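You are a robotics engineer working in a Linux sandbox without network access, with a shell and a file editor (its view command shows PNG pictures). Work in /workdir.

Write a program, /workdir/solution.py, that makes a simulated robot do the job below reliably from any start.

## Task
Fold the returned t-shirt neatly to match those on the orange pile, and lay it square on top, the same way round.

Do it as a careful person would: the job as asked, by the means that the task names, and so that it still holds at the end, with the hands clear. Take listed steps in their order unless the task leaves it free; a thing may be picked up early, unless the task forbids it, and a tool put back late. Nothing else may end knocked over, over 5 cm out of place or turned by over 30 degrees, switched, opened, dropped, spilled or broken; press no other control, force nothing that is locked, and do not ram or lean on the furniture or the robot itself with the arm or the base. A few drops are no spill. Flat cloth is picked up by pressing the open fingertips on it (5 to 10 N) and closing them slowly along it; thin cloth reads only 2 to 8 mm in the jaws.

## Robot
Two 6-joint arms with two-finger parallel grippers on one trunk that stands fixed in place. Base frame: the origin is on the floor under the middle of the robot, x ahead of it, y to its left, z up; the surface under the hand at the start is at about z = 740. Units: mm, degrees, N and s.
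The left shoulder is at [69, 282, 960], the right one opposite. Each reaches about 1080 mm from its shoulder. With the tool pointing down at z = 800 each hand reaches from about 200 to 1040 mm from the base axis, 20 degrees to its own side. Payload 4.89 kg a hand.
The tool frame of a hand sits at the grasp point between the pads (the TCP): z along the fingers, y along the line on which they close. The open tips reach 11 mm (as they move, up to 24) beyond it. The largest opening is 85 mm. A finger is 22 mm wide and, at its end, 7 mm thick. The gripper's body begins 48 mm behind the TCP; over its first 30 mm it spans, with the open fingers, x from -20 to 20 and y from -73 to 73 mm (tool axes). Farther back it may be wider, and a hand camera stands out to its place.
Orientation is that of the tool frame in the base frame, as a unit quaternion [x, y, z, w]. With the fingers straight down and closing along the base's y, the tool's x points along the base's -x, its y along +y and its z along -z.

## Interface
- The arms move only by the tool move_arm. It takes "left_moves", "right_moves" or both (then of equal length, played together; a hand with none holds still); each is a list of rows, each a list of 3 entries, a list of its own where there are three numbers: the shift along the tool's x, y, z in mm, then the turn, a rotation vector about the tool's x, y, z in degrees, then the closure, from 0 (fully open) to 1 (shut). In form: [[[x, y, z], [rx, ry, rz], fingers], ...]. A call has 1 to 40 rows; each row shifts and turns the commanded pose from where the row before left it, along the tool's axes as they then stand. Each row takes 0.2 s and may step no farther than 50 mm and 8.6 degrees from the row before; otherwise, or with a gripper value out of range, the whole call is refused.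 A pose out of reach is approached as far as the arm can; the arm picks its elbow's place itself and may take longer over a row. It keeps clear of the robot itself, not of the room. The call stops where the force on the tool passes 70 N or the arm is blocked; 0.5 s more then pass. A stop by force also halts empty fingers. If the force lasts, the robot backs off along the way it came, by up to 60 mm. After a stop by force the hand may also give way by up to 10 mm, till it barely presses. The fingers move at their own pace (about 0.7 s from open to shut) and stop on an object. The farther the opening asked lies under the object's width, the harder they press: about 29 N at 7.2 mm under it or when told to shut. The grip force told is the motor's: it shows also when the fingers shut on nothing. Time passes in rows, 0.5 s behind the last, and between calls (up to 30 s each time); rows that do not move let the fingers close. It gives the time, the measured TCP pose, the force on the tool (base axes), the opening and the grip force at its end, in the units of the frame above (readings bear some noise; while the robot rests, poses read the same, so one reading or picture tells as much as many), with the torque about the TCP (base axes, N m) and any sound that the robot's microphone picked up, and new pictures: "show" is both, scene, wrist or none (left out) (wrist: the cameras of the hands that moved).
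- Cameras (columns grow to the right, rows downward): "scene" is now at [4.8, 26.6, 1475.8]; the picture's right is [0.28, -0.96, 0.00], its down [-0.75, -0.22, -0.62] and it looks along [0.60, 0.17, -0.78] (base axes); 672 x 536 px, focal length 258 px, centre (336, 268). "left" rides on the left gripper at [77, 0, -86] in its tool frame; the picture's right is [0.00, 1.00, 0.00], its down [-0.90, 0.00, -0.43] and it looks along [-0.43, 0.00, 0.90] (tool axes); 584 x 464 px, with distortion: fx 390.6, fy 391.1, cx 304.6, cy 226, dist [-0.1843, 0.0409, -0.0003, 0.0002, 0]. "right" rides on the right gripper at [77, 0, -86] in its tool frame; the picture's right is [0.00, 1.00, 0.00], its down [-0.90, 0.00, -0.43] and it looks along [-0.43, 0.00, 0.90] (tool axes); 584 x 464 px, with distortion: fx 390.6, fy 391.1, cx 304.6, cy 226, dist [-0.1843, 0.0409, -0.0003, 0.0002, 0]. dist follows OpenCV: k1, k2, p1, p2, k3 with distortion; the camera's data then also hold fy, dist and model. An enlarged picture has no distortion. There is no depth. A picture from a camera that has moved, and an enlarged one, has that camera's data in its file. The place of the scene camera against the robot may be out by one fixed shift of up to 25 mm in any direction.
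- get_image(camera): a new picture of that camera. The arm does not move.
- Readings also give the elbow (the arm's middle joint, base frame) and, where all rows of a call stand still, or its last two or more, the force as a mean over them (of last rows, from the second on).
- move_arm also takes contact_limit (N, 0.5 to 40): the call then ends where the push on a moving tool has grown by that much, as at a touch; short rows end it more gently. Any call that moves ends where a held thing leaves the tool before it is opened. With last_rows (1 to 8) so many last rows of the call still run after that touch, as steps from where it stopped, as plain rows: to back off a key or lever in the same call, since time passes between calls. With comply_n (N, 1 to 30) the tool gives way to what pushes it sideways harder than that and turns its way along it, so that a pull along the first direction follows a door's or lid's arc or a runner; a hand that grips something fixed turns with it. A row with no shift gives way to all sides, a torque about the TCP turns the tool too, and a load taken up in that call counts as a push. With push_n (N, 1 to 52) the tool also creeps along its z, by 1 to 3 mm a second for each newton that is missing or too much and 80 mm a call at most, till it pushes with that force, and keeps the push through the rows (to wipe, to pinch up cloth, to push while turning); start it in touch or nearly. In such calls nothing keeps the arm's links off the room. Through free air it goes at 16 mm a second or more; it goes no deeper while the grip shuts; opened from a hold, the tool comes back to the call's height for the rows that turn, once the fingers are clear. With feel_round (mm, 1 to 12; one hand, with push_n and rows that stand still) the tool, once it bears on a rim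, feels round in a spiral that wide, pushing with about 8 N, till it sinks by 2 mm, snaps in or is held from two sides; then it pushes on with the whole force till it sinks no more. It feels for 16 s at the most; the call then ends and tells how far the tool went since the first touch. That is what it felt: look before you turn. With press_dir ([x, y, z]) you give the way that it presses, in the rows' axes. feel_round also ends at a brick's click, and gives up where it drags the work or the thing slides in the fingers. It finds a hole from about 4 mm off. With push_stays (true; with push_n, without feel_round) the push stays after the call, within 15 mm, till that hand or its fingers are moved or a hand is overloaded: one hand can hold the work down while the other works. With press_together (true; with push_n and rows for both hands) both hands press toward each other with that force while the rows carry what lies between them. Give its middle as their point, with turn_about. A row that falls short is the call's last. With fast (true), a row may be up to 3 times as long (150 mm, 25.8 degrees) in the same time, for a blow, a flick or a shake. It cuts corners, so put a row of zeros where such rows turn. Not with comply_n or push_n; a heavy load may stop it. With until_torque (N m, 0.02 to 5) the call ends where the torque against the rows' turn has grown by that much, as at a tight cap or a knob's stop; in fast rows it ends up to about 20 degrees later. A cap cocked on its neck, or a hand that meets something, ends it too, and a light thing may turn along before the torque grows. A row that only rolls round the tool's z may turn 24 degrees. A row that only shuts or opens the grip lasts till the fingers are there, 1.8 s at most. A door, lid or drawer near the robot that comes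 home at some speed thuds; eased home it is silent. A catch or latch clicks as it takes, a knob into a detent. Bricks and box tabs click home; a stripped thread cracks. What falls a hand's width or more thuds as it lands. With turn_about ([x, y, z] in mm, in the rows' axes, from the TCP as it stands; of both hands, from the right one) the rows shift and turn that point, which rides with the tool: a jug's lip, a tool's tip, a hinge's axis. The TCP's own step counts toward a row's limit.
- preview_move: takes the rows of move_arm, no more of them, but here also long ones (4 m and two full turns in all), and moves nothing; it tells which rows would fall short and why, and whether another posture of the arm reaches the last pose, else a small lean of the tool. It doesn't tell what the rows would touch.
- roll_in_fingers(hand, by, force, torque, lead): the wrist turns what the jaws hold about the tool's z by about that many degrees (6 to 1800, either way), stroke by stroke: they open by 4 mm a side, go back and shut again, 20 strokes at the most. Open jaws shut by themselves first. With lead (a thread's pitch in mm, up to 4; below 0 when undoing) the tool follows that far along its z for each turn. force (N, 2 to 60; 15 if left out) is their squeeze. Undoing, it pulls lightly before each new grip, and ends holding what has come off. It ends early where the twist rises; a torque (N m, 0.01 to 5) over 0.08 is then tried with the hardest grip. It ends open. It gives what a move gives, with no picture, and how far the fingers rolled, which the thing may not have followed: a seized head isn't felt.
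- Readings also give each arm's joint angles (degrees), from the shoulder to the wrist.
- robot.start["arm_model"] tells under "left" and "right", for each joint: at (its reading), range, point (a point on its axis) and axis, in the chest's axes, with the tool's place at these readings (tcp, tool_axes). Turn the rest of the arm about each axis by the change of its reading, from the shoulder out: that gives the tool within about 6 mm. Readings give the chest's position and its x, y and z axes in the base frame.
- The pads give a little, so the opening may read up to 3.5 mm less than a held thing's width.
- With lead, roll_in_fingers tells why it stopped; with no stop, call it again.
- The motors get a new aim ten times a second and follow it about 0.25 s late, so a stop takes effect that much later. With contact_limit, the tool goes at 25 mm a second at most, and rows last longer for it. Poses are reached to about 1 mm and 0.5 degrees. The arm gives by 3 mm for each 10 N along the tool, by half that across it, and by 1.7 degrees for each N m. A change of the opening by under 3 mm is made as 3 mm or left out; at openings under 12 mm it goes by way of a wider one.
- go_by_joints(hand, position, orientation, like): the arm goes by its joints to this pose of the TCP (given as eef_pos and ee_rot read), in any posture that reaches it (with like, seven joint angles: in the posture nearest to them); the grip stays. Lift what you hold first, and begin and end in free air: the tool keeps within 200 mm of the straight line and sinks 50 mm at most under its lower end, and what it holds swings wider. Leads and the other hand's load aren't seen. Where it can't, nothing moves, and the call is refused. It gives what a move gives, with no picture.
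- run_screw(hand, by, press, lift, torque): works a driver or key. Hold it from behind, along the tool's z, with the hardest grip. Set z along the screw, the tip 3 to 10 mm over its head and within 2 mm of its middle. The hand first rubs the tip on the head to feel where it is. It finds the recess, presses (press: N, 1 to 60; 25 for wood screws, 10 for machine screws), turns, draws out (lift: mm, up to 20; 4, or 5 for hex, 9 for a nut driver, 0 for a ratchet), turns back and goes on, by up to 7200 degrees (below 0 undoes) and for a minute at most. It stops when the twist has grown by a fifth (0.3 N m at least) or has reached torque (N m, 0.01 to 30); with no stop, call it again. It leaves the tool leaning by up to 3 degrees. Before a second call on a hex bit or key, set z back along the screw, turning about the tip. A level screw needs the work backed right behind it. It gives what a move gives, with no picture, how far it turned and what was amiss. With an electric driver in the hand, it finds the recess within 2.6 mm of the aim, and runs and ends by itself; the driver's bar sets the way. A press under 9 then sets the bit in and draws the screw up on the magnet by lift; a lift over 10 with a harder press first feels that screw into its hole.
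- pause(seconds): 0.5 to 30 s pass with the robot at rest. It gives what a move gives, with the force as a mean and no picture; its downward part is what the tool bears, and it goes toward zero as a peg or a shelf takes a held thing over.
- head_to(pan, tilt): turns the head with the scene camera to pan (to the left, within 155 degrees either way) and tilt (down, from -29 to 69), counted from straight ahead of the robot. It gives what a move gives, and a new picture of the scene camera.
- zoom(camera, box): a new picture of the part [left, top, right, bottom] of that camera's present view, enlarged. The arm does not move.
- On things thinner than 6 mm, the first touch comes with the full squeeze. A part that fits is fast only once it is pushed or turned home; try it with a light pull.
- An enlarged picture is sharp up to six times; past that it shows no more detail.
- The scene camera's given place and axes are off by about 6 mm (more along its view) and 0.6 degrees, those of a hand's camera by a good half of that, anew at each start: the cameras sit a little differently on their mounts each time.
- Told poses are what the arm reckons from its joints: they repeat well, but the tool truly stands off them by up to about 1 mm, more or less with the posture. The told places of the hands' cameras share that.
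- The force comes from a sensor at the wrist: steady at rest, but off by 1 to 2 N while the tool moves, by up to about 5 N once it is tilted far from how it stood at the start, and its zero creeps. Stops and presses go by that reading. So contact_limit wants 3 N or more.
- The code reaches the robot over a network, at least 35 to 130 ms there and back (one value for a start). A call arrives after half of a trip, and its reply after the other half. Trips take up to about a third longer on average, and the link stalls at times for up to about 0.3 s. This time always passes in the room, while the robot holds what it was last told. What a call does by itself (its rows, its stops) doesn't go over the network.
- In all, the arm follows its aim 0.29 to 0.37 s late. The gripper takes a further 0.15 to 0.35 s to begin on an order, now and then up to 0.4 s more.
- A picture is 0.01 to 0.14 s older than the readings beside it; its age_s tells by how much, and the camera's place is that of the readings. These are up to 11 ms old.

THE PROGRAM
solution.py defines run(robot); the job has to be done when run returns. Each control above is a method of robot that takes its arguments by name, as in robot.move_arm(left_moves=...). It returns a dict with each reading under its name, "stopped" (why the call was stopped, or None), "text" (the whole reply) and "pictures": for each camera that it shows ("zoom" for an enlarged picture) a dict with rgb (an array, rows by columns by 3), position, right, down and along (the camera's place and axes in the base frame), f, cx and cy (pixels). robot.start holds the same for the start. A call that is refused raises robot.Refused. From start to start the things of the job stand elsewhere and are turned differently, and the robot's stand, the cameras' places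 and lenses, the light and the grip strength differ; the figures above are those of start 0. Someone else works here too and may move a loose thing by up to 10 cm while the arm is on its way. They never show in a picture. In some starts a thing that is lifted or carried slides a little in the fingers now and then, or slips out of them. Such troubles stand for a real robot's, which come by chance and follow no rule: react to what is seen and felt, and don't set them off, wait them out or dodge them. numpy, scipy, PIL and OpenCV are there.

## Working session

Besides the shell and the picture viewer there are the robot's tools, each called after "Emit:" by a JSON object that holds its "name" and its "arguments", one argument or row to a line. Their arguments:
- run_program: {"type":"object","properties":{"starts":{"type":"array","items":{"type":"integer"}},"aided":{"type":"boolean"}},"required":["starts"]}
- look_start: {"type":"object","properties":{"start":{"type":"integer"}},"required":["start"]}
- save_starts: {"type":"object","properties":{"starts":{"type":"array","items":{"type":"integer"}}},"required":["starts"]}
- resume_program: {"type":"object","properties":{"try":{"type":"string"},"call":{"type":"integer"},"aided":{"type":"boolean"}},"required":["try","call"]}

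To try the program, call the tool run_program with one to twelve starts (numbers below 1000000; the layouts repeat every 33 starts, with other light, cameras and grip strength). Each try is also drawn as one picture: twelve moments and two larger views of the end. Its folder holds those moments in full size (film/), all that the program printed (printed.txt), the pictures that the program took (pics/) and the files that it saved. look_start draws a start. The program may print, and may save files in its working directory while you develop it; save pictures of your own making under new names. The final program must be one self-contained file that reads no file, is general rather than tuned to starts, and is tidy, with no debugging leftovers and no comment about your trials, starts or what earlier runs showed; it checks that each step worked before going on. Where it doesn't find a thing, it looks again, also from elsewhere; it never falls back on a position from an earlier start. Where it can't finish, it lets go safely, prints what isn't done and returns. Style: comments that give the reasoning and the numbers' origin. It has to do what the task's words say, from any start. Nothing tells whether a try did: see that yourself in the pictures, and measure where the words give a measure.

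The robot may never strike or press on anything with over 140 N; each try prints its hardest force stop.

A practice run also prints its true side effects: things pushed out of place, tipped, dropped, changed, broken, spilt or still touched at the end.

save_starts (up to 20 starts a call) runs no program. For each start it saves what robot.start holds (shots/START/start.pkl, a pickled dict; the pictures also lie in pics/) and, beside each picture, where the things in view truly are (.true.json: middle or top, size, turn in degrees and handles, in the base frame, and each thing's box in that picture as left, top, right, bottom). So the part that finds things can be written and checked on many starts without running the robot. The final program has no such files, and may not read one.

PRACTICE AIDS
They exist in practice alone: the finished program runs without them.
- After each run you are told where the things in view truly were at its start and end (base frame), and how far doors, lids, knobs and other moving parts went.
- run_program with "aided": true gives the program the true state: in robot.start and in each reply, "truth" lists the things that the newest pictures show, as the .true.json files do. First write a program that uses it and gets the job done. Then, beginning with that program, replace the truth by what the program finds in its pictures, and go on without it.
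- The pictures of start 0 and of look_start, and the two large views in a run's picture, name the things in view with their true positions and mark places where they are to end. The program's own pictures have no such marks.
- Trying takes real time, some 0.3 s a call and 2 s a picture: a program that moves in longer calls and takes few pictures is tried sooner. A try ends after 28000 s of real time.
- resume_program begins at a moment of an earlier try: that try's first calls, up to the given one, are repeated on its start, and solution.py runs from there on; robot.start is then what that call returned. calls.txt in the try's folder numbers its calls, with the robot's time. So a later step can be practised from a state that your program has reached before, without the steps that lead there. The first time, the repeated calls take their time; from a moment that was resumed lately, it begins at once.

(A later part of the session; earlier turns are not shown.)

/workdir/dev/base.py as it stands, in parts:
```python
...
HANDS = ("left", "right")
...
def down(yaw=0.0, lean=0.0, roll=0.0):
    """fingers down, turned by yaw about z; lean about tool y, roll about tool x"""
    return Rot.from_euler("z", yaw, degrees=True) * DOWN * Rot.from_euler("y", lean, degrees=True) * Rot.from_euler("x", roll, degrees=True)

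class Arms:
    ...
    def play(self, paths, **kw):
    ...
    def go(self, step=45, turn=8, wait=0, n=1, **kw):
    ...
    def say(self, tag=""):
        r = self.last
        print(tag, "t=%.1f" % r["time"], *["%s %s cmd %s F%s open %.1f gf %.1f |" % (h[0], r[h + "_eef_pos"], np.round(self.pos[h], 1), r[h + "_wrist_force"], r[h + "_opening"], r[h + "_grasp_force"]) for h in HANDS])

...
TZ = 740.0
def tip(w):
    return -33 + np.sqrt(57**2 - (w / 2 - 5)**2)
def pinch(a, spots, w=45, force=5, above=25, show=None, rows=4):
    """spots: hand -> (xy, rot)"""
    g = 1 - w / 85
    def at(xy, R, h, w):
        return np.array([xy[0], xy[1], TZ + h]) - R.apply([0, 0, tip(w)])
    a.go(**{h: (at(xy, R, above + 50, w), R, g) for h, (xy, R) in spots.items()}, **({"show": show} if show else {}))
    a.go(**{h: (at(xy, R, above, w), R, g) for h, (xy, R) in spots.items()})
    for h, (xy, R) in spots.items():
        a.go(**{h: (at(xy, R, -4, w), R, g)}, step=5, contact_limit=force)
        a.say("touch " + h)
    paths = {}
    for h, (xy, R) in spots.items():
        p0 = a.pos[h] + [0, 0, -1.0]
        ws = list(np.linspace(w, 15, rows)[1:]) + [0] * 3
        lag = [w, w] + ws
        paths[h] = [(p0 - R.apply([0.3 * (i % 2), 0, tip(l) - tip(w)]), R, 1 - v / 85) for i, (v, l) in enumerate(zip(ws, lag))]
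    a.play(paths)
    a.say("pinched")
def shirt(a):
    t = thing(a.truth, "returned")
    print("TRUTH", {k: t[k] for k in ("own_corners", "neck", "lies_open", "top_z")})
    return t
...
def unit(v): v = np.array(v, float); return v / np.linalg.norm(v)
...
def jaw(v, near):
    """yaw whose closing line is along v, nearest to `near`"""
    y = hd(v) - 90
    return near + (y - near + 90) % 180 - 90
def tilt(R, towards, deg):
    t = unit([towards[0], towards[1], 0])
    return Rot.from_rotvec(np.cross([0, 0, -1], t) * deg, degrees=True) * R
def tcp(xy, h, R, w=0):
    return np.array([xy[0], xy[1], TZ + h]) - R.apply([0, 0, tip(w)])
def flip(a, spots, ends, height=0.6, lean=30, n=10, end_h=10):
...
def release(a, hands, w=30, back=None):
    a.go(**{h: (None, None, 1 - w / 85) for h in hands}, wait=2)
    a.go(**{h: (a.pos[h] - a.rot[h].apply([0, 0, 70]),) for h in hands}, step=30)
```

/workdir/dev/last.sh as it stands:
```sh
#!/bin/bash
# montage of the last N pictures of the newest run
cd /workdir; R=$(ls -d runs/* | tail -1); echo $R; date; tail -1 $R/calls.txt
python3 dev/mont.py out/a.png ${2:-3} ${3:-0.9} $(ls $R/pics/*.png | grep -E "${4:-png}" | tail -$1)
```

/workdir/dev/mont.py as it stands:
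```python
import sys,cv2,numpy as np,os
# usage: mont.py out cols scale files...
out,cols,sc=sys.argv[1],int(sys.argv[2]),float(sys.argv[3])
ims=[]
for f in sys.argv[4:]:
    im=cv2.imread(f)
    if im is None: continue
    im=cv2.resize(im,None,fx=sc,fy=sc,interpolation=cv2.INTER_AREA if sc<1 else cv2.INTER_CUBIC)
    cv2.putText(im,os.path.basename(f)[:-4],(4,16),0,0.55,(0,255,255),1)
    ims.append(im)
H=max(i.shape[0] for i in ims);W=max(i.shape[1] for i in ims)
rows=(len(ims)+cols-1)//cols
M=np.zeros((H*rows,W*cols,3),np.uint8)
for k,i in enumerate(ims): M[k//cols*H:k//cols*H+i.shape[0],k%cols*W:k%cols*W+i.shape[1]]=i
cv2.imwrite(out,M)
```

```bash
cd /workdir; for R in $(ls -d runs/* | tail -4); do cat $R/printed.txt; done;  python3 dev/mont.py out/a.png 4 0.7 $(for R in $(ls -d runs/* | tail -4); do ls $R/pics/*scene.png | tail -2; done)
```

```text
begin 1798098422.8002832
TRUTH {'own_corners': [[526.0, 138.0, 741.0], [559.0, 101.0, 762.0], [488.0, 187.0, 743.0], [530.0, 43.0, 741.0]], 'neck': [672.0, 186.0, 744.0], 'lies_open': 0.24, 'top_z': 803.0}
touch left t=9.2 l [539.3, 1.4, 769.0] cmd [539.3   1.4 769. ] F[0.1, -0.5, 3.5] open 45.2 gf 0.4 | r [500.1, -400.1, 1000.3] cmd [ 500. -400. 1000.] F[0.0, -0.3, 0.2] open 85.0 gf 0.0 |
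pinched t=12.3 l [539.0, 1.7, 770.9] cmd [539.6   1.4 770.5] F[0.1, 0.0, 3.6] open 3.9 gf 28.5 | r [500.0, -400.1, 1000.4] cmd [ 500. -400. 1000.] F[-0.5, 0.2, 0.0] open 85.0 gf 0.1 |
hang t=16.0 l [519.9, 0.6, 1279.6] cmd [ 520.    0. 1280.] F[0.2, -0.4, -1.0] open 3.9 gf 29.0 | r [500.1, -400.1, 1000.3] cmd [ 500. -400. 1000.] F[-0.2, -0.1, 0.2] open 85.0 gf 0.2 |
TRUTH {'own_corners': [[453.0, -12.0, 1098.0], [493.0, 32.0, 919.0], [531.0, 14.0, 886.0], [526.0, -42.0, 1139.0]], 'neck': [572.0, -35.0, 1030.0], 'lies_open': 0.13, 'top_z': 1275.0}
TRUTH {'own_corners': [[477.0, 125.0, 753.0], [516.0, -20.0, 742.0], [546.0, -52.0, 741.0], [538.0, 117.0, 802.0]], 'neck': [583.0, 21.0, 762.0], 'lies_open': 0.26, 'top_z': 916.0}
end 1798098507.3985603 84.59827733039856
begin 1798098427.8335063
TRUTH {'own_corners': [[590.0, 23.0, 741.0], [614.0, -19.0, 762.0], [562.0, 80.0, 743.0], [574.0, -70.0, 741.0]], 'neck': [742.0, 41.0, 744.0], 'lies_open': 0.24, 'top_z': 803.0}
touch left t=8.7 l [575.0, -113.2, 768.9] cmd [ 575.  -113.2  768.9] F[-0.1, 0.9, 3.3] open 44.8 gf 0.7 | r [500.1, -400.4, 1000.6] cmd [ 500. -400. 1000.] F[0.0, -0.2, 0.2] open 85.3 gf 0.0 |
pinched t=11.5 l [574.7, -112.9, 771.3] cmd [ 575.3 -113.2  770.4] F[0.4, -0.8, 2.6] open 4.3 gf 17.2 | r [500.1, -400.4, 1000.6] cmd [ 500. -400. 1000.] F[-0.2, -0.1, 0.2] open 85.3 gf 0.1 |
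hang t=15.2 l [519.1, 0.2, 1279.4] cmd [ 520.    0. 1280.] F[0.3, 0.0, -0.6] open 4.3 gf 17.3 | r [500.2, -400.4, 1000.5] cmd [ 500. -400. 1000.] F[0.2, -0.3, 0.0] open 85.3 gf 0.0 |
TRUTH {'own_corners': [[458.0, 38.0, 1089.0], [494.0, 55.0, 928.0], [542.0, 6.0, 885.0], [456.0, -10.0, 1167.0]], 'neck': [572.0, -14.0, 1036.0], 'lies_open': 0.12, 'top_z': 1276.0}
TRUTH {'own_corners': [[483.0, 148.0, 741.0], [515.0, 24.0, 742.0], [540.0, -56.0, 741.0], [487.0, 149.0, 805.0]], 'neck': [583.0, 50.0, 758.0], 'lies_open': 0.22, 'top_z': 917.0}
end 1798098506.4476445 78.61413908004761
begin 1798098423.6315613
TRUTH {'own_corners': [[622.0, -29.0, 741.0], [664.0, -53.0, 762.0], [570.0, 6.0, 743.0], [655.0, -117.0, 741.0]], 'neck': [745.0, 63.0, 744.0], 'lies_open': 0.24, 'top_z': 803.0}
touch left t=8.6 l [677.2, -153.9, 768.6] cmd [ 677.2 -153.9  768.6] F[-0.7, 0.2, 2.7] open 44.8 gf 0.6 | r [499.4, -400.1, 1000.1] cmd [ 500. -400. 1000.] F[-0.6, 0.1, -0.1] open 85.1 gf 0.0 |
pinched t=15.5 l [677.2, -153.9, 771.3] cmd [ 677.5 -153.9  770.1] F[0.3, 1.0, 3.0] open 4.8 gf 11.2 | r [499.4, -400.1, 1000.1] cmd [ 500. -400. 1000.] F[-0.2, 0.1, -0.2] open 85.1 gf 0.1 |
hang t=19.4 l [520.3, -0.4, 1279.2] cmd [ 520.    0. 1280.] F[-0.2, 0.0, -1.4] open 4.4 gf 9.7 | r [499.4, -400.1, 1000.0] cmd [ 500. -400. 1000.] F[0.1, 0.7, 0.4] open 85.1 gf 0.1 |
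TRUTH {'own_corners': [[465.0, -15.0, 1102.0], [436.0, 9.0, 927.0], [523.0, -24.0, 871.0], [464.0, -53.0, 1160.0]], 'neck': [576.0, -17.0, 1019.0], 'lies_open': 0.13, 'top_z': 1276.0}
TRUTH {'own_corners': [[491.0, 120.0, 762.0], [460.0, -5.0, 742.0], [535.0, -87.0, 741.0], [489.0, 125.0, 805.0]], 'neck': [615.0, 39.0, 778.0], 'lies_open': 0.26, 'top_z': 916.0}
end 1798098539.3348389 115.70327830314636
begin 1798098422.5574827
TRUTH {'own_corners': [[623.0, 68.0, 741.0], [655.0, 31.0, 762.0], [586.0, 118.0, 743.0], [624.0, -27.0, 741.0]], 'neck': [770.0, 112.0, 744.0], 'lies_open': 0.24, 'top_z': 803.0}
touch left t=9.1 l [633.1, -68.9, 769.6] cmd [633.1 -68.9 769.6] F[-0.1, -0.5, 2.0] open 44.8 gf 0.0 | r [499.6, -399.7, 1000.0] cmd [ 500. -400. 1000.] F[0.2, 0.4, 0.2] open 85.2 gf 0.1 |
pinched t=16.6 l [633.0, -69.1, 771.2] cmd [633.4 -68.9 771.1] F[0.3, 1.4, 3.6] open 6.8 gf 2.9 | r [499.5, -399.6, 1000.1] cmd [ 500. -400. 1000.] F[0.4, 0.1, -0.2] open 85.2 gf 0.1 |
hang t=20.4 l [518.8, -0.2, 1278.8] cmd [ 520.    0. 1280.] F[-0.3, -0.3, -1.2] open 4.0 gf 27.1 | r [499.7, -399.7, 1000.0] cmd [ 500. -400. 1000.] F[0.5, 0.2, 0.1] open 85.2 gf 0.1 |
TRUTH {'own_corners': [[454.0, 13.0, 1094.0], [486.0, 43.0, 920.0], [536.0, 19.0, 886.0], [528.0, -55.0, 1140.0]], 'neck': [557.0, -41.0, 1029.0], 'lies_open': 0.13, 'top_z': 1274.0}
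TRUTH {'own_corners': [[478.0, 152.0, 749.0], [502.0, -3.0, 742.0], [550.0, -45.0, 741.0], [541.0, 107.0, 790.0]], 'neck': [565.0, 28.0, 763.0], 'lies_open': 0.23, 'top_z': 914.0}
end 1798098535.0222154 112.46473288536072
```

```bash
cd /workdir && ls runs dev && cat > dev/e7.py <<'E'
def turnz(d, R): return Rot.from_euler("z", d, degrees=True) * R
def look2(a, x=600, y=-20):
    a.go(left=([x,y+130,1130],down(0,5),0.0), right=([x,y-130,1130],down(0,5),0.0), show="both")
def run(robot):
    a = Arms(robot); a.grip["right"]=1.0; a.grip["left"]=0.4
    release(a, ["right"], 45)
    a.go(right=([500,-250,900],down(45)))
    pinch(a, {"right": (np.array([698,-45.]), down(jaw([1,0.13],60))), "left": (np.array([505,150.]), down(jaw([0.13,1],-45)))})
    Rl=turnz(-45,a.rot["left"]); Rr=turnz(-45,a.rot["right"])
    a.go(left=(a.pos["left"]+[0,0,100],), right=(a.pos["right"]+[0,0,100],))
    a.go(left=([600,112,1180],Rl), right=([600,-152,1180],Rr), wait=2, show="scene"); a.say("hang"); shirt(a)
    a.go(left=([880,112,1145],tilt(Rl,[1,0],45)), right=([880,-152,1145],tilt(Rr,[1,0],45)), wait=2, show="scene")
    a.go(left=([660,112,900],tilt(Rl,[1,0],30)), right=([660,-152,900],tilt(Rr,[1,0],30)), step=35)
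    a.go(left=([460,112,770],tilt(Rl,[1,0],30)), right=([460,-152,770],tilt(Rr,[1,0],30)), step=35, show="scene")
    release(a, HANDS)
    look2(a)
    t=shirt(a)
    h=sorted([np.array(p[:2]) for p in t["own_corners"][:2]], key=lambda p:-p[1])
    u=unit(h[0]-h[1]); d=np.array([u[1],-u[0]])
    pinch(a, {"left": (h[0]-u*5-d*15, tilt(down(jaw(u,0)),[1,0],10)), "right": (h[1]+u*5-d*15, tilt(down(jaw(u,0)),[1,0],10))}, show="wrist")
    W=np.linalg.norm(h[0]-h[1])-30
    a.go(left=(a.pos["left"]+[-100,0,150],), right=(a.pos["right"]+[-100,0,150],))
    a.go(left=([560,-20+W/2,1230],down(0)), right=([560,-20-W/2,1230],down(0)), wait=2, show="scene"); a.say("hang"); shirt(a)
    a.go(left=([390,-20+W/2,1190],down(0)), right=([390,-20-W/2,1190],down(0)), wait=2, show="scene")
    a.go(left=([620,-20+W/2,920],down(0)), right=([620,-20-W/2,920],down(0)), step=35)
    a.go(left=([840,-20+W/2,772],down(0)), right=([840,-20-W/2,772],down(0)), step=35, show="scene")
    release(a, HANDS)
    look2(a)
    shirt(a)
E
cat dev/base.py dev/e7.py > solution.py
```

```text
dev:
base.py
e1.py
e2.py
e3.py
e4.py
e5.py
e6.py
last.sh
layouts.py
mont.py
montage0.py
vis.py

runs:
002_start1
004_start2
005_start0
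006_start0
007_start0
008_start0
009_start0
009_start25
009_start4
009_start7
```

Emit:
{"name": "resume_program", "arguments": {
  "try": "runs/007_start0",
  "call": 26,
  "aided": true
}}

```text
start 0: the program ran to its end; ended at 143 s after 29 calls; force stops 0; side effects: none; picture: runs/010_start0/film.png
truly, at the start (base frame, mm): returned t-shirt middle [566.0, 115.0, 762.0], its own corners (two of the hem, then the upper outer ends) [[526.0, 138.0, 741.0], [559.0, 101.0, 762.0], [488.0, 187.0, 743.0], [530.0, 43.0, 741.0]], the middle of its top edge [672.0, 186.0, 744.0], 24% lying open
truly, at the end (base frame, mm): returned t-shirt middle [631.0, -13.0, 746.0], its own corners (two of the hem, then the upper outer ends) [[851.0, 134.0, 748.0], [854.0, -171.0, 751.0], [562.0, -197.0, 741.0], [550.0, 141.0, 741.0]], the middle of its top edge [432.0, -4.0, 742.0], 90% lying open
touch right t=82.4 l [504.8, 149.2, 786.4] cmd [505.  150.  786.2] F[0.1, -0.7, 0.6] open 45.2 gf 0.1 | r [697.3, -43.5, 765.6] cmd [697.3 -43.5 765.6] F[0.3, -0.7, 3.3] open 45.6 gf 0.1 |
touch left t=84.4 l [505.2, 149.0, 765.5] cmd [505.2 149.  765.5] F[0.3, -0.2, 2.8] open 45.2 gf 0.0 | r [697.0, -43.5, 766.1] cmd [697.3 -43.5 765.6] F[0.6, -0.2, 1.8] open 45.2 gf 0.1 |
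pinched t=91.5 l [505.7, 148.9, 767.9] cmd [505.5 149.  767. ] F[0.4, -0.6, 4.9] open 5.1 gf 3.3 | r [697.0, -43.2, 768.3] cmd [697.3 -43.2 767.1] F[-0.8, -0.2, 3.3] open 6.6 gf 4.0 |
hang t=96.2 l [597.9, 112.1, 1180.0] cmd [ 600.  112. 1180.] F[-0.1, -0.5, -0.6] open 3.1 gf 28.9 | r [600.1, -151.7, 1180.3] cmd [ 600. -152. 1180.] F[-0.1, -0.7, 0.5] open 2.3 gf 29.3 |
TRUTH {'own_corners': [[560.0, 161.0, 861.0], [566.0, -143.0, 823.0], [583.0, -208.0, 1097.0], [597.0, 182.0, 1140.0]], 'neck': [659.0, -15.0, 1122.0], 'lies_open': 0.22, 'top_z': 1176.0}
TRUTH {'own_corners': [[744.0, 157.0, 753.0], [789.0, -141.0, 752.0], [519.0, -225.0, 745.0], [463.0, 181.0, 756.0]], 'neck': [527.0, -15.0, 747.0], 'lies_open': 0.7, 'top_z': 782.0}
touch left t=114.9 l [725.5, 149.7, 764.8] cmd [725.5 149.7 764.8] F[-0.1, -0.8, 1.1] open 45.2 gf 0.5 | r [768.7, -137.8, 785.6] cmd [ 769.7 -138.3  785.9] F[0.1, -0.6, 0.1] open 45.2 gf 0.1 |
touch right t=116.8 l [725.5, 149.7, 765.1] cmd [725.5 149.7 764.8] F[0.3, -0.9, 0.7] open 45.2 gf 0.0 | r [769.0, -138.1, 765.8] cmd [ 769.  -138.1  765.8] F[0.7, -1.1, 2.9] open 45.2 gf 0.1 |
pinched t=123.9 l [725.4, 149.4, 767.4] cmd [725.4 149.7 766.3] F[0.2, -3.9, 2.8] open 2.7 gf 28.7 | r [768.5, -137.0, 767.8] cmd [ 768.9 -138.1  767.3] F[0.2, 1.8, 2.6] open 3.5 gf 11.3 |
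hang t=128.4 l [559.9, 115.9, 1229.7] cmd [ 560.   115.7 1230. ] F[0.7, -0.6, -0.3] open 2.7 gf 28.5 | r [561.9, -153.8, 1230.2] cmd [ 560.  -155.7 1230. ] F[-0.1, -0.4, -0.1] open 3.5 gf 11.7 |
TRUTH {'own_corners': [[572.0, 117.0, 1214.0], [579.0, -155.0, 1209.0], [566.0, -198.0, 902.0], [559.0, 115.0, 897.0]], 'neck': [538.0, -2.0, 832.0], 'lies_open': 0.18, 'top_z': 1222.0}
TRUTH {'own_corners': [[851.0, 134.0, 748.0], [854.0, -171.0, 751.0], [562.0, -197.0, 741.0], [550.0, 141.0, 741.0]], 'neck': [432.0, -4.0, 742.0], 'lies_open': 0.9, 'top_z': 777.0}
```

```bash
/workdir/dev/last.sh 14 5 0.6
```

```text
runs/010_start0
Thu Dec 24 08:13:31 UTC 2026
55 142.6 s move_arm
```

View /workdir/out/a.png

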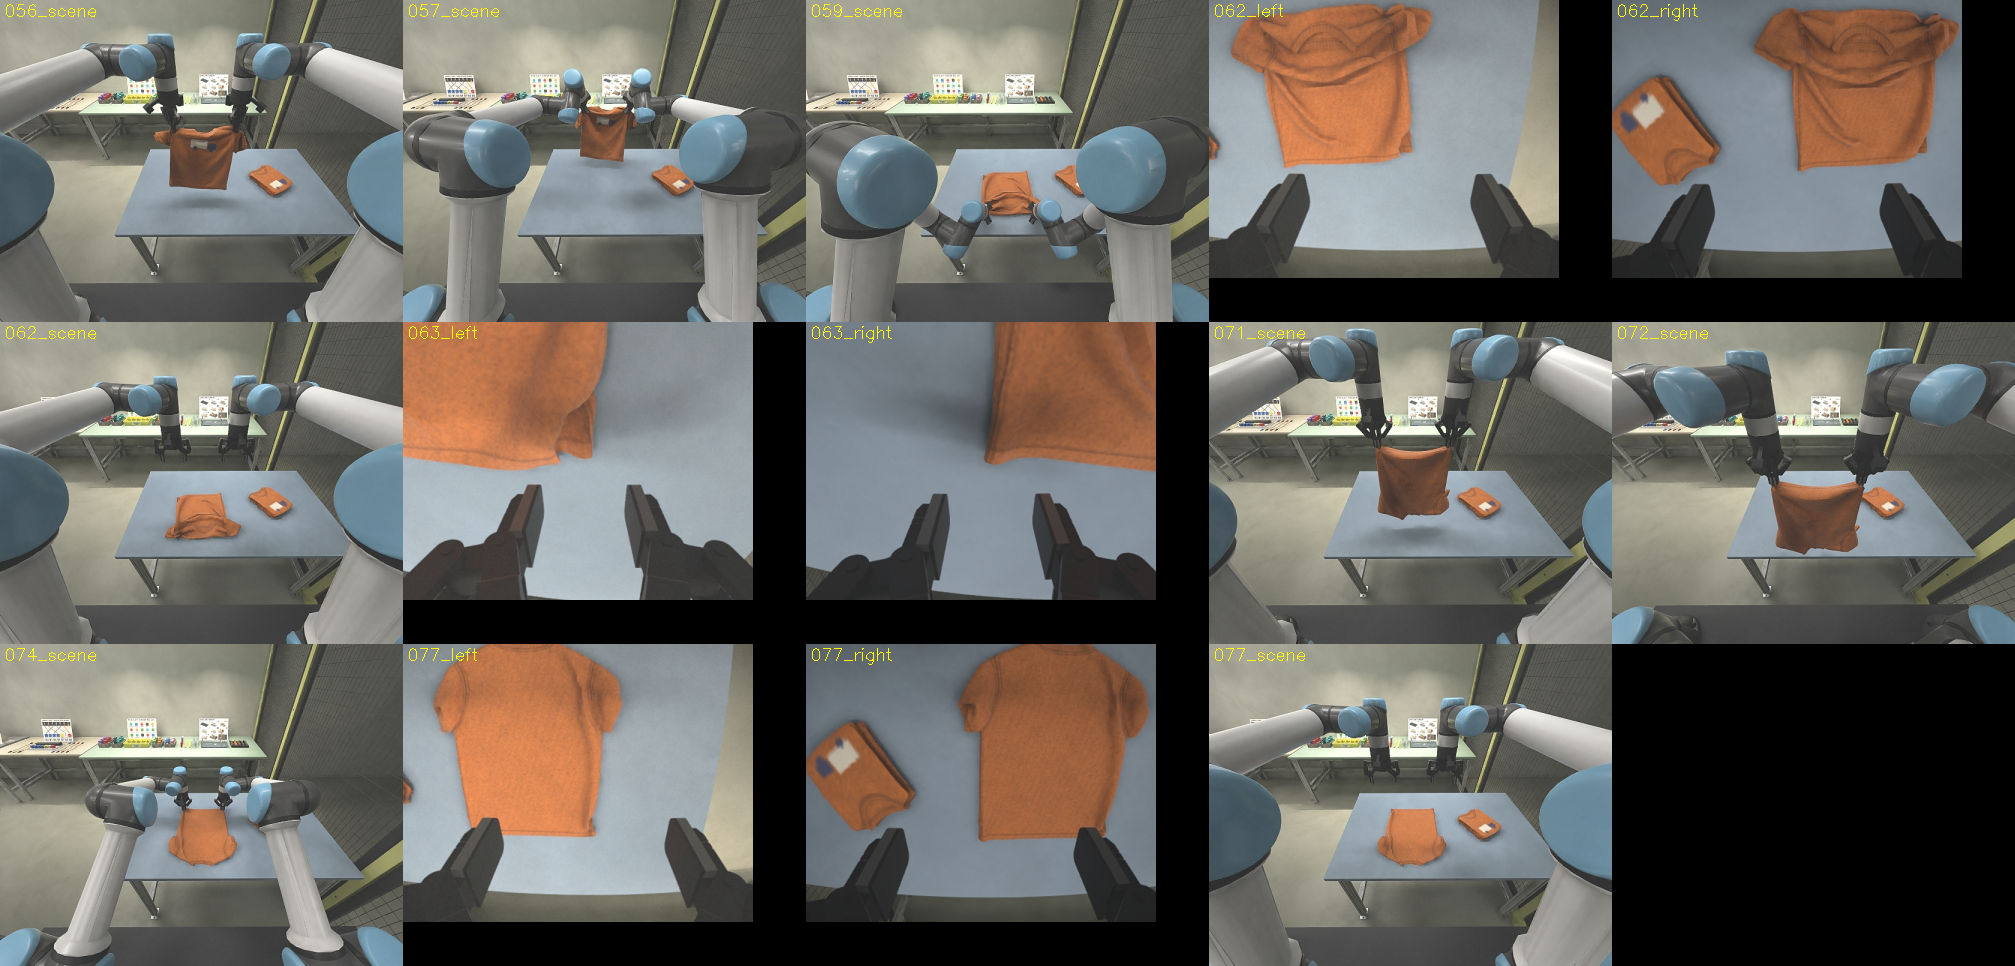

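```bash
cd /workdir && python3 dev/vis.py 390 910 -290 250 0.7 744 2 runs/010_start0/pics/077_left.png runs/010_start0/pics/077_right.png
```

```text
(no output)
```

View /workdir/out/a.png

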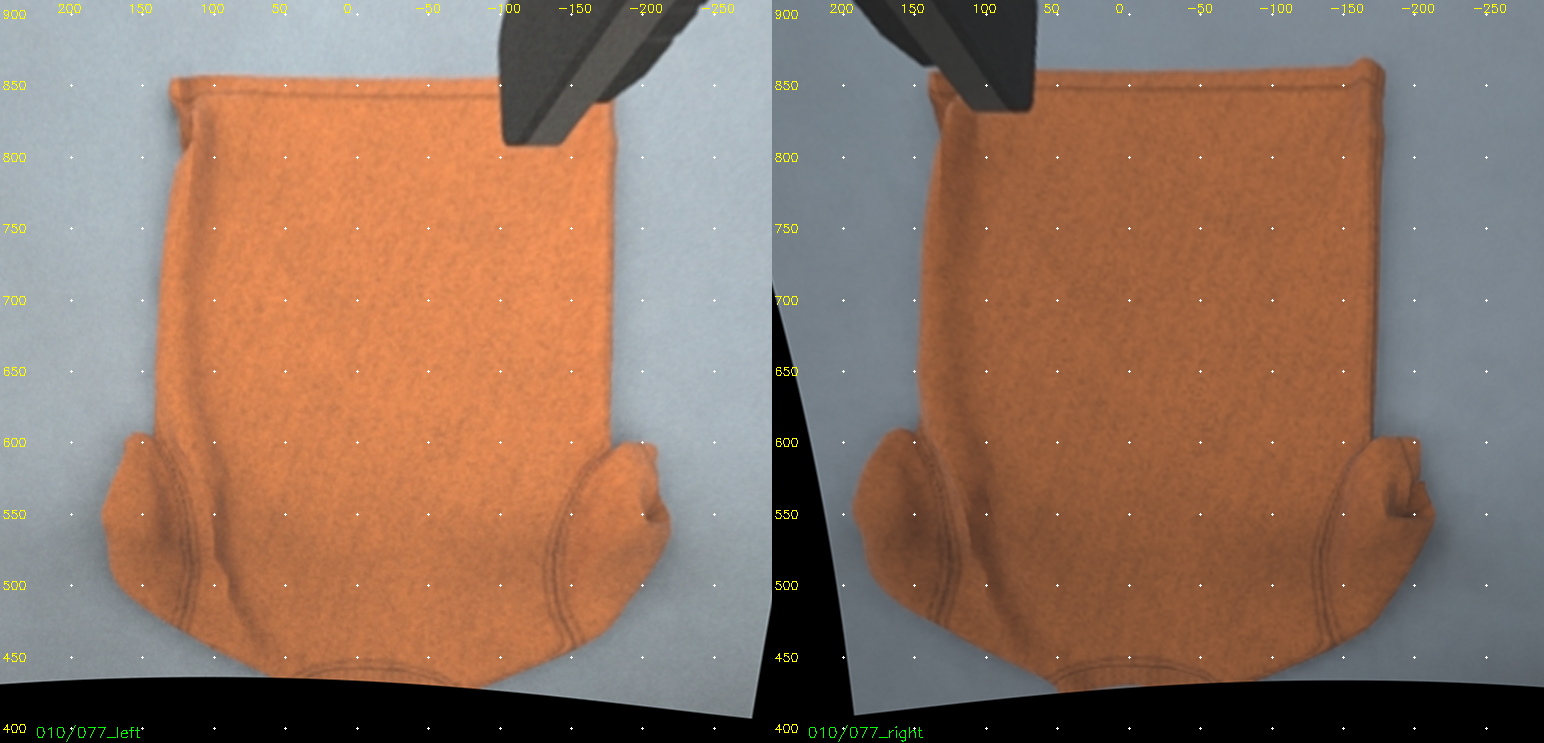

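```bash
cd /workdir && python3 - <<'E'
s=open('dev/base.py').read()
i=s.index("def pinch("); j=s.index("def shirt(")
s=s[:i]+'''def pinch(a, spots, w=45, force=5, above=18, show=None, press=1.0):
    """spots: hand -> (xy, rot)"""
    g = 1 - w / 85
    def at(xy, R, h, w):
        return np.array([xy[0], xy[1], TZ + h]) - R.apply([0, 0, tip(w)])
    a.go(**{h: (at(xy, R, above + 45, w), R, g) for h, (xy, R) in spots.items()}, **({"show": show} if show else {}))
    a.go(**{h: (at(xy, R, above, w), R, g) for h, (xy, R) in spots.items()})
    for h, (xy, R) in spots.items():
        a.go(**{h: (at(xy, R, -4, w), R, g)}, step=5, contact_limit=force)
        a.say("touch " + h)
    paths = {}
    for h, (xy, R) in spots.items():
        p0 = a.pos[h] + [0, 0, -press]
        ws = [w * 0.75, w * 0.5, 15, 0, 0, 0]
        lag = [w, w] + ws
        paths[h] = [(p0 - R.apply([1.2 * (i % 2) - 0.6, 0, tip(l) - tip(w)]), R, 1 - v / 85) for i, (v, l) in enumerate(zip(ws, lag))]
    a.play(paths)
    a.say("pinched")
def turnz(d, R): return Rot.from_euler("z", d, degrees=True) * R
def look2(a, x=600, y=-20, z=1130):
    a.go(left=([x,y+130,z],down(0,5),0.0), right=([x,y-130,z],down(0,5),0.0), show="both")
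'''+s[j:]
open('dev/base.py','w').write(s)
E
cat > dev/e8.py <<'E'
def run(robot):
    a = Arms(robot)
    V=np.array
    # left flap: fold line y=+73 at the hem, +83 at the sleeve
    sp={"left": (V([842,126.]), down(0)), "right": (V([545,172.]), down(0))}
    pinch(a, sp)
    flip(a, sp, {"left": [842,2*73-126+4], "right": [545,2*83-172+4]}, n=8, lean=15)
    release(a, HANDS)
    look2(a, 570, z=1080); shirt(a)
    sp={"right": (V([845,-168.]), down(0)), "left": (V([545,-202.]), down(0))}
    pinch(a, sp)
    flip(a, sp, {"right": [845,-2*113+168-4], "left": [545,-2*103+202-4]}, n=8, lean=15, end_h=14)
    release(a, HANDS)
    look2(a, 570, z=1080); shirt(a)
    sp={"left": (V([850,50.]), down(-90)), "right": (V([853,-90.]), down(90))}
    sp={"left": (V([850,52.]), tilt(down(-90),[0,-1],12)), "right": (V([853,-92.]), tilt(down(90),[0,1],12))}
    pinch(a, sp, above=25, show="wrist")
    flip(a, sp, {"left": [462,62], "right": [462,-82]}, n=16, lean=25, end_h=22, height=0.75)
    release(a, HANDS)
    look2(a, 500, z=1000); shirt(a)
E
cat dev/base.py dev/e8.py > solution.py
```

```text
(no output)
```

Emit:
{"name": "resume_program", "arguments": {
  "try": "runs/010_start0",
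  "call": 55,
  "aided": true
}}

```text
start 0: the program ran to its end; ended at 203 s after 27 calls; force stops 0; side effects: none; picture: runs/011_start0/film.png
truly, at the start (base frame, mm): returned t-shirt middle [566.0, 115.0, 762.0], its own corners (two of the hem, then the upper outer ends) [[526.0, 138.0, 741.0], [559.0, 101.0, 762.0], [488.0, 187.0, 743.0], [530.0, 43.0, 741.0]], the middle of its top edge [672.0, 186.0, 744.0], 24% lying open
truly, at the end (base frame, mm): returned t-shirt middle [550.0, -11.0, 755.0], its own corners (two of the hem, then the upper outer ends) [[424.0, 7.0, 742.0], [429.0, -41.0, 744.0], [572.0, -20.0, 752.0], [570.0, 30.0, 758.0]], the middle of its top edge [457.0, -2.0, 741.0], 27% lying open; folded orange t-shirt middle [703.0, -441.0, 771.0], turned -58.0 degrees; folded orange t-shirt middle [709.0, -436.0, 750.0], turned -61.0 degrees
545.2, 173.3, 767.4] cmd [545.2 173.3 767.4] F[0.1, -0.5, 3.1] open 44.9 gf 0.6 |
pinched t=152.8 l [841.2, 125.6, 766.5] cmd [841.6 126.  765.6] F[-0.2, -0.9, 2.7] open 3.1 gf 29.0 | r [545.6, 173.6, 769.5] cmd [545.8 173.3 768.9] F[0.0, -0.7, 3.8] open 3.5 gf 5.5 |
flipped t=156.1 l [842.1, 17.4, 772.3] cmd [842.   17.8 773. ] F[0.0, 0.0, 1.1] open 3.1 gf 28.5 | r [544.8, -7.1, 771.4] cmd [545.   -8.2 773. ] F[1.0, 0.4, 2.3] open 3.1 gf 4.4 |
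TRUTH {'own_corners': [[848.0, 14.0, 767.0], [860.0, -156.0, 751.0], [567.0, -197.0, 741.0], [551.0, 33.0, 759.0]], 'neck': [437.0, 2.0, 742.0], 'lies_open': 0.72, 'top_z': 779.0}
touch right t=168.5 l [546.5, -202.5, 779.6] cmd [ 545.  -202.   779.2] F[0.8, -0.6, 0.3] open 44.9 gf 0.0 | r [844.8, -168.4, 764.4] cmd [ 844.8 -168.4  764.4] F[-0.3, -0.4, 2.2] open 44.9 gf 0.3 |
touch left t=170.3 l [546.5, -202.4, 765.3] cmd [ 546.5 -202.4  765.3] F[0.6, -0.1, 2.3] open 45.2 gf 0.1 | r [844.7, -168.3, 764.8] cmd [ 844.8 -168.4  764.4] F[-0.2, -0.1, 1.2] open 44.9 gf 0.2 |
pinched t=172.8 l [547.0, -202.8, 767.8] cmd [ 547.1 -202.4  766.8] F[0.3, -0.6, 2.8] open 4.3 gf 5.1 | r [844.8, -168.5, 766.6] cmd [ 845.4 -168.4  765.9] F[0.3, 0.4, 2.9] open 2.0 gf 28.8 |
flipped t=175.2 l [544.5, -2.1, 777.6] cmd [545.   -1.8 777. ] F[1.0, -1.2, 1.4] open 4.3 gf 4.3 | r [844.8, -55.4, 777.1] cmd [845.  -55.8 777. ] F[-1.0, -1.3, 0.8] open 2.0 gf 28.3 |
TRUTH {'own_corners': [[854.0, -5.0, 766.0], [860.0, -49.0, 758.0], [561.0, -16.0, 754.0], [560.0, 35.0, 760.0]], 'neck': [443.0, 8.0, 742.0], 'lies_open': 0.51, 'top_z': 779.0}
touch left t=188.0 l [849.7, 56.5, 764.0] cmd [849.7  56.5 764. ] F[1.1, -1.0, 2.4] open 44.9 gf 0.1 | r [853.5, -95.8, 785.6] cmd [853.  -96.4 785.8] F[0.9, 0.2, 1.0] open 45.6 gf 0.1 |
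touch right t=189.9 l [849.5, 56.5, 764.4] cmd [849.7  56.5 764. ] F[1.1, -0.7, 1.1] open 44.9 gf 0.3 | r [853.7, -96.0, 767.3] cmd [853.7 -96.  767.3] F[0.6, 0.2, 3.4] open 45.6 gf 0.4 |
pinched t=192.6 l [849.4, 56.7, 766.4] cmd [849.7  56.4 765.6] F[0.4, -1.1, 2.5] open 6.2 gf 3.5 | r [853.3, -96.2, 769.5] cmd [853.7 -95.9 768.9] F[0.9, 0.2, 3.8] open 7.4 gf 4.9 |
flipped t=196.5 l [452.2, 66.6, 782.4] cmd [452.2  67.2 783. ] F[1.4, -2.4, -0.2] open 3.5 gf 28.6 | r [451.0, -86.9, 780.5] cmd [452.2 -86.7 783.1] F[2.7, 0.6, 1.0] open 7.0 gf 4.9 |
TRUTH {'own_corners': [[424.0, 7.0, 742.0], [429.0, -41.0, 744.0], [572.0, -20.0, 752.0], [570.0, 30.0, 758.0]], 'neck': [457.0, -2.0, 741.0], 'lies_open': 0.27, 'top_z': 784.0}
```

```bash
/workdir/dev/last.sh 11 4 0.75
```

```text
runs/011_start0
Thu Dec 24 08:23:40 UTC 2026
82 203.1 s move_arm
```

View /workdir/out/a.png

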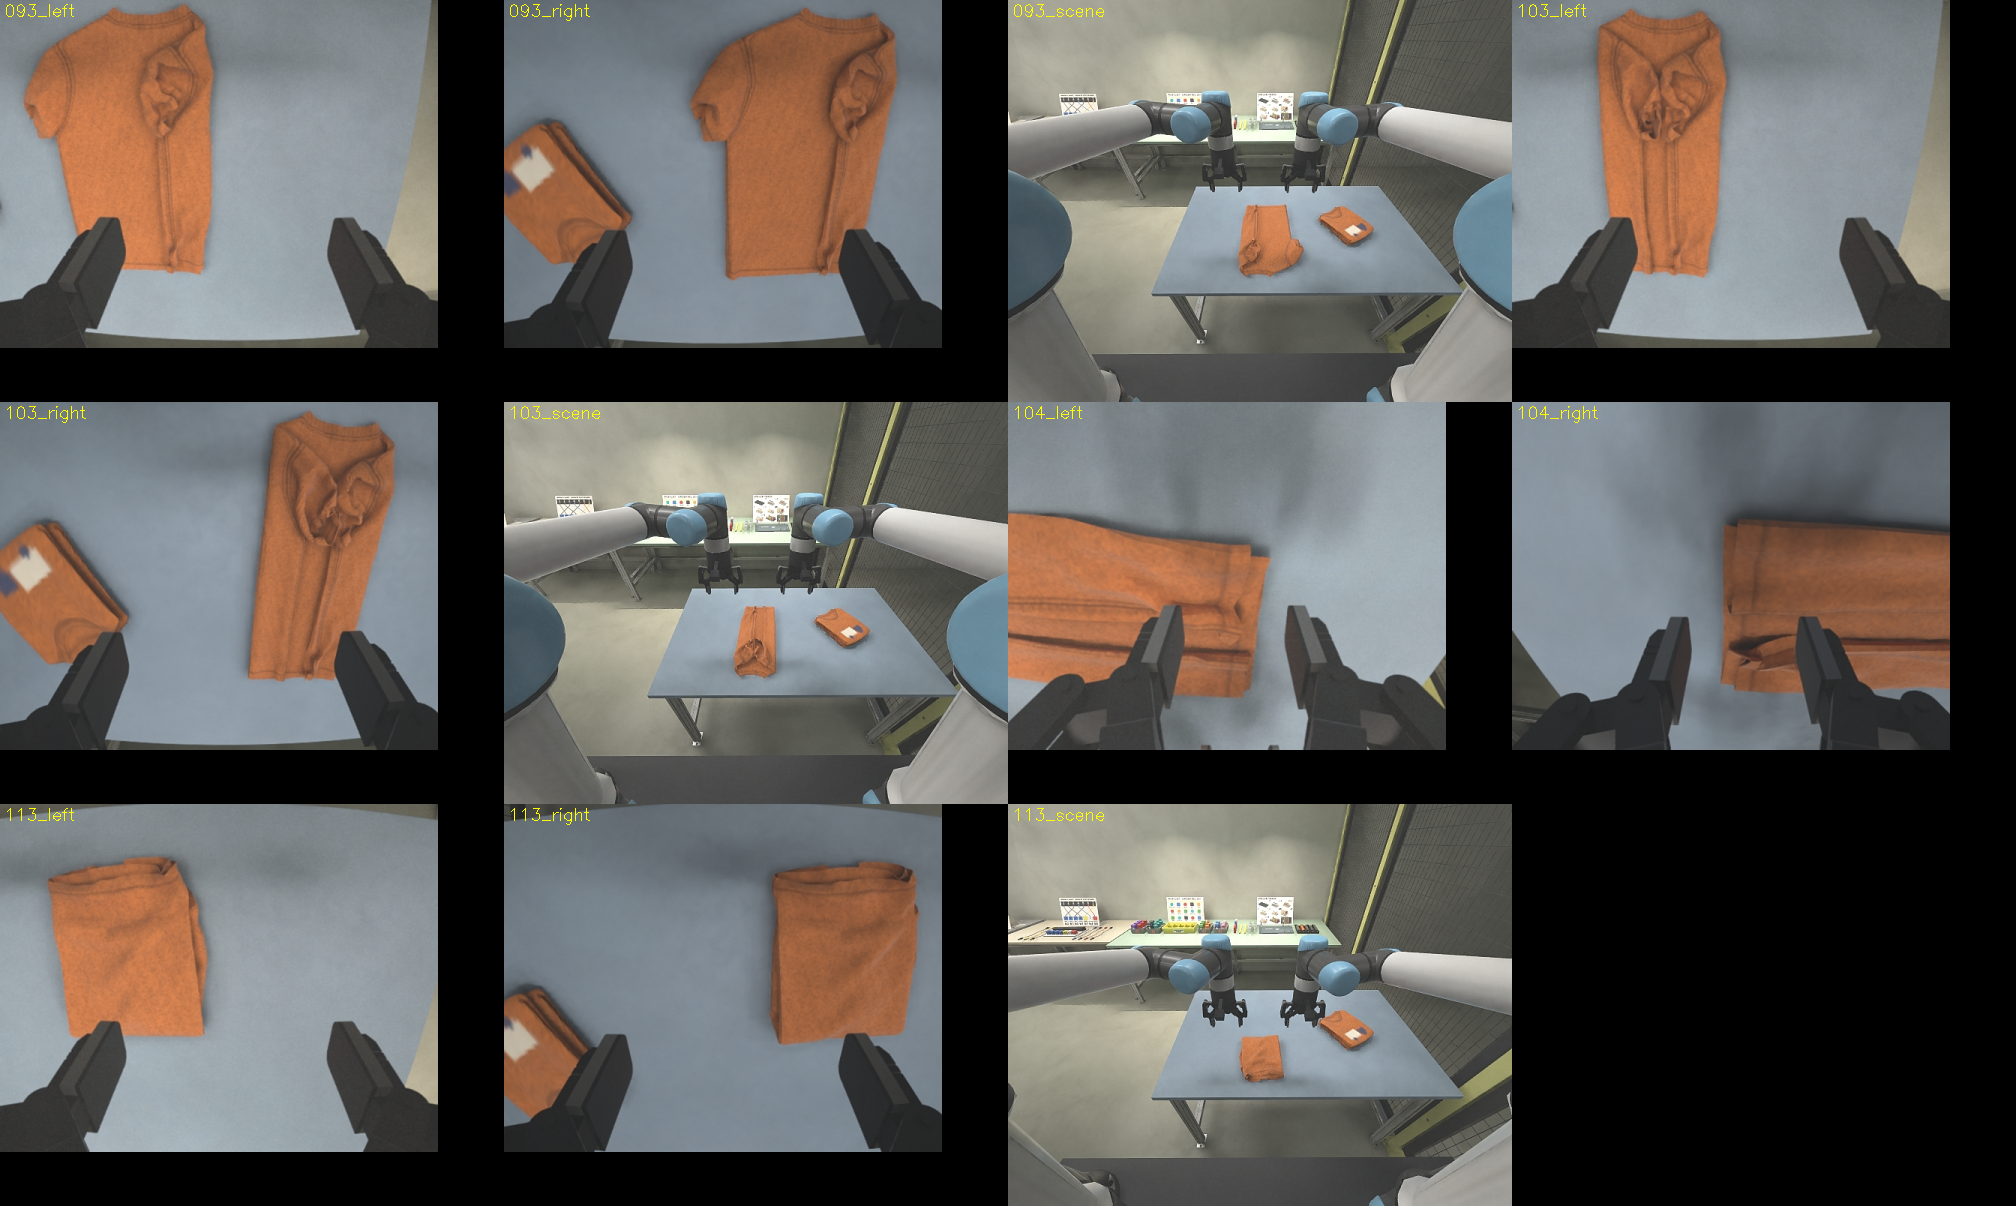

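```bash
cd /workdir && python3 dev/vis.py 380 900 -200 170 0.8 750 4 runs/011_start0/pics/093_left.png runs/011_start0/pics/103_left.png runs/011_start0/pics/113_left.png runs/011_start0/pics/113_right.png
```

```text
(no output)
```

View /workdir/out/a.png

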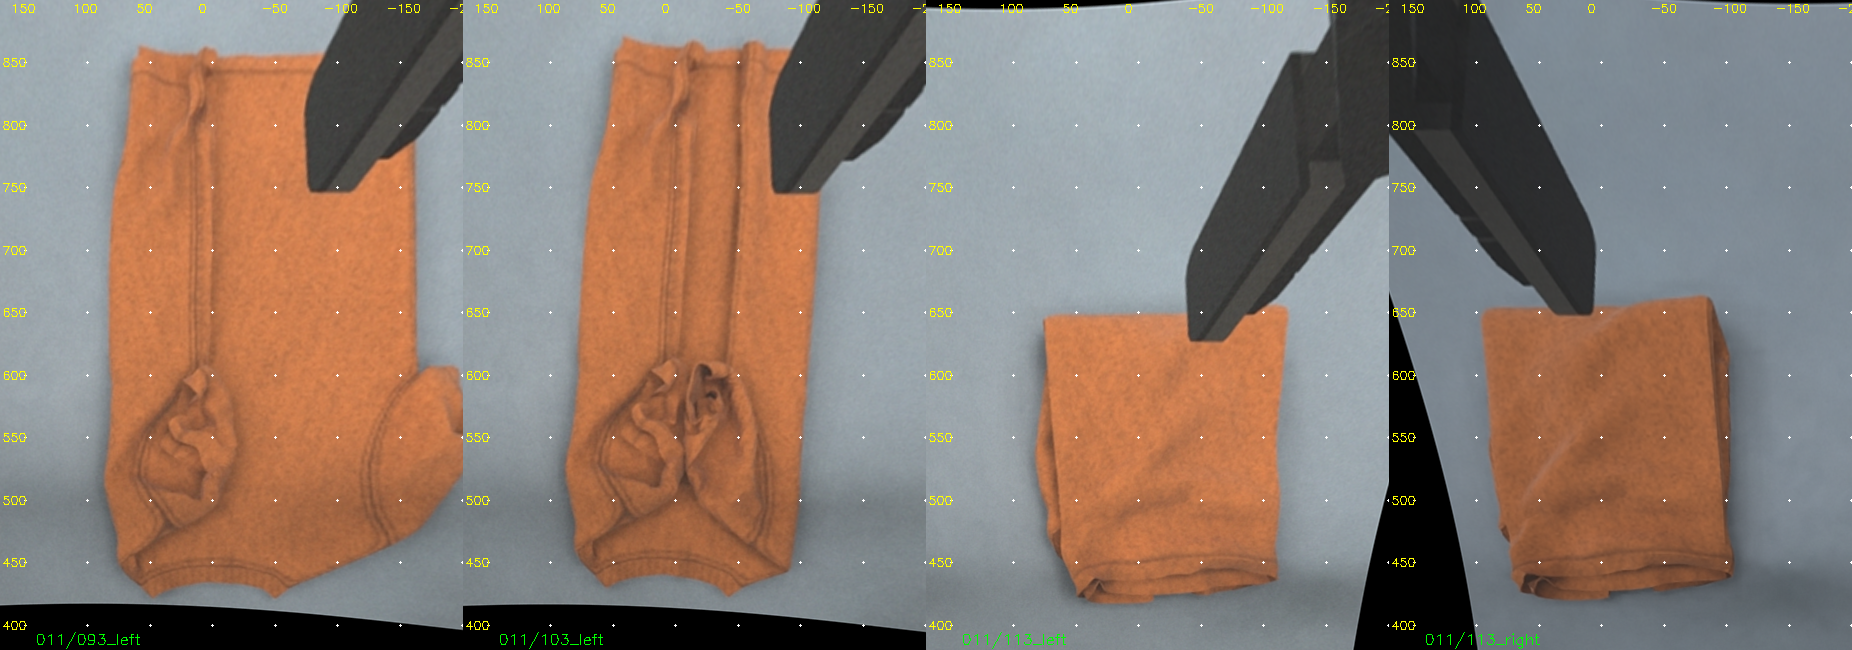

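```bash
cd /workdir && python3 - <<'E'
s=open('dev/base.py').read()
s=s.replace("show=None, press=1.0):","show=None, press=1.0, quick=True):")
s=s.replace("        ws = [w * 0.75, w * 0.5, 15, 0, 0, 0]\n","        ws = [0, 0, 0, 0, 0] if quick else [w * 0.75, w * 0.5, 15, 0, 0, 0]\n")
open('dev/base.py','w').write(s)
E
cat > dev/e9.py <<'E'
def run(robot):
    a = Arms(robot)
    V=np.array
    a.go(left=([480,330,950],down(-100,-50)))
    R=down(90)
    pinch(a, {"right": (V([645,-12.]), R)}, w=50, above=30, show="wrist")
    a.go(right=(tcp([600,-12],130,R),), step=25, show="scene"); a.say("up")
    a.go(right=(tcp([570,-12],330,R),), step=35, wait=2, show="both"); a.say("up"); shirt(a)
    robot.get_image(camera="left")
    robot.zoom(camera="scene", box=[250,150,450,310])
    c=V([703,-441.]); e=V([np.cos(np.radians(32)),np.sin(np.radians(32))])
    R=turnz(32,R); L=205
    a.go(right=(tcp(c+e*105,42+L+40,R),R), step=35, wait=2, show="scene")
    path=[]
    for t in np.arange(1,15)/14:
        S=tilt(R,e,50*t)
        x=(t+np.sin(t*np.pi/2))/2; z=((1-t)+np.cos(t*np.pi/2))/2
        path.append((tcp(c+e*(105-205*x),42+12+(L-10)*z,S),S,1.0))
    a.play({"right":path[:7]}, show="scene")
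    a.play({"right":path[7:]}, show="scene"); a.say("laid")
    release(a, ["right"], 35)
    a.go(right=([c[0]-30,c[1],1000],down(32,10),0.0), show="both"); shirt(a)
    a.go(right=([c[0]-150,c[1]+120,900],down(-40,-25),0.0), show="wrist")
E
cat dev/base.py dev/e9.py > solution.py
```

```text
(no output)
```

Emit:
{"name": "resume_program", "arguments": {
  "try": "runs/011_start0",
  "call": 82,
  "aided": true
}}

```text
start 0: the program ran to its end; ended at 238 s after 16 calls; force stops 0; side effects: none; picture: runs/012_start0/film.png
truly, at the start (base frame, mm): returned t-shirt middle [566.0, 115.0, 762.0], its own corners (two of the hem, then the upper outer ends) [[526.0, 138.0, 741.0], [559.0, 101.0, 762.0], [488.0, 187.0, 743.0], [530.0, 43.0, 741.0]], the middle of its top edge [672.0, 186.0, 744.0], 24% lying open
truly, at the end (base frame, mm): returned t-shirt middle [688.0, -450.0, 800.0], its own corners (two of the hem, then the upper outer ends) [[761.0, -375.0, 786.0], [782.0, -421.0, 793.0], [688.0, -465.0, 805.0], [671.0, -412.0, 801.0]], the middle of its top edge [773.0, -396.0, 797.0], 24% lying open; folded orange t-shirt middle [703.0, -441.0, 771.0], turned -58.0 degrees; folded orange t-shirt middle [709.0, -436.0, 750.0], turned -61.0 degrees
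touch right t=213.8 l [481.2, 329.9, 949.4] cmd [480. 330. 950.] F[2.6, -0.2, -0.3] open 84.6 gf 0.0 | r [644.4, -11.9, 766.5] cmd [644.4 -11.9 766.5] F[0.5, 0.0, 2.8] open 50.3 gf 0.4 |
pinched t=215.6 l [481.2, 329.9, 949.4] cmd [480. 330. 950.] F[2.7, -0.1, -0.3] open 84.6 gf 0.0 | r [644.2, -13.0, 770.3] cmd [644.4 -12.5 768.9] F[-0.4, 0.3, 3.5] open 4.3 gf 28.9 |
up t=217.5 l [481.3, 329.8, 949.4] cmd [480. 330. 950.] F[2.7, -0.4, -0.2] open 84.6 gf 0.1 | r [599.3, -12.3, 893.8] cmd [600.  -12.  893.8] F[-0.2, -0.2, 0.8] open 3.9 gf 28.3 |
up t=219.9 l [481.2, 329.8, 949.4] cmd [480. 330. 950.] F[2.9, -0.4, -0.5] open 84.6 gf 0.0 | r [570.4, -12.7, 1094.1] cmd [ 570.   -12.  1093.8] F[-0.1, -0.4, 0.4] open 3.9 gf 28.4 |
TRUTH {'own_corners': [[550.0, 19.0, 862.0], [550.0, -23.0, 870.0], [562.0, -19.0, 994.0], [576.0, 29.0, 995.0]], 'neck': [582.0, -7.0, 876.0], 'lies_open': 0.1, 'top_z': 1087.0}
laid t=228.5 l [481.3, 329.7, 949.4] cmd [480. 330. 950.] F[2.9, -0.2, 0.0] open 84.6 gf 0.0 | r [603.6, -503.6, 809.3] cmd [ 602.7 -503.6  809.3] F[4.3, 1.7, 1.7] open 3.5 gf 29.1 |
TRUTH {'own_corners': [[761.0, -375.0, 786.0], [782.0, -421.0, 793.0], [688.0, -465.0, 805.0], [671.0, -412.0, 801.0]], 'neck': [773.0, -396.0, 797.0], 'lies_open': 0.24, 'top_z': 830.0}
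```

```bash
/workdir/dev/last.sh 12 4 0.75
```

```text
runs/012_start0
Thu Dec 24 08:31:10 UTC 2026
98 237.9 s move_arm
```

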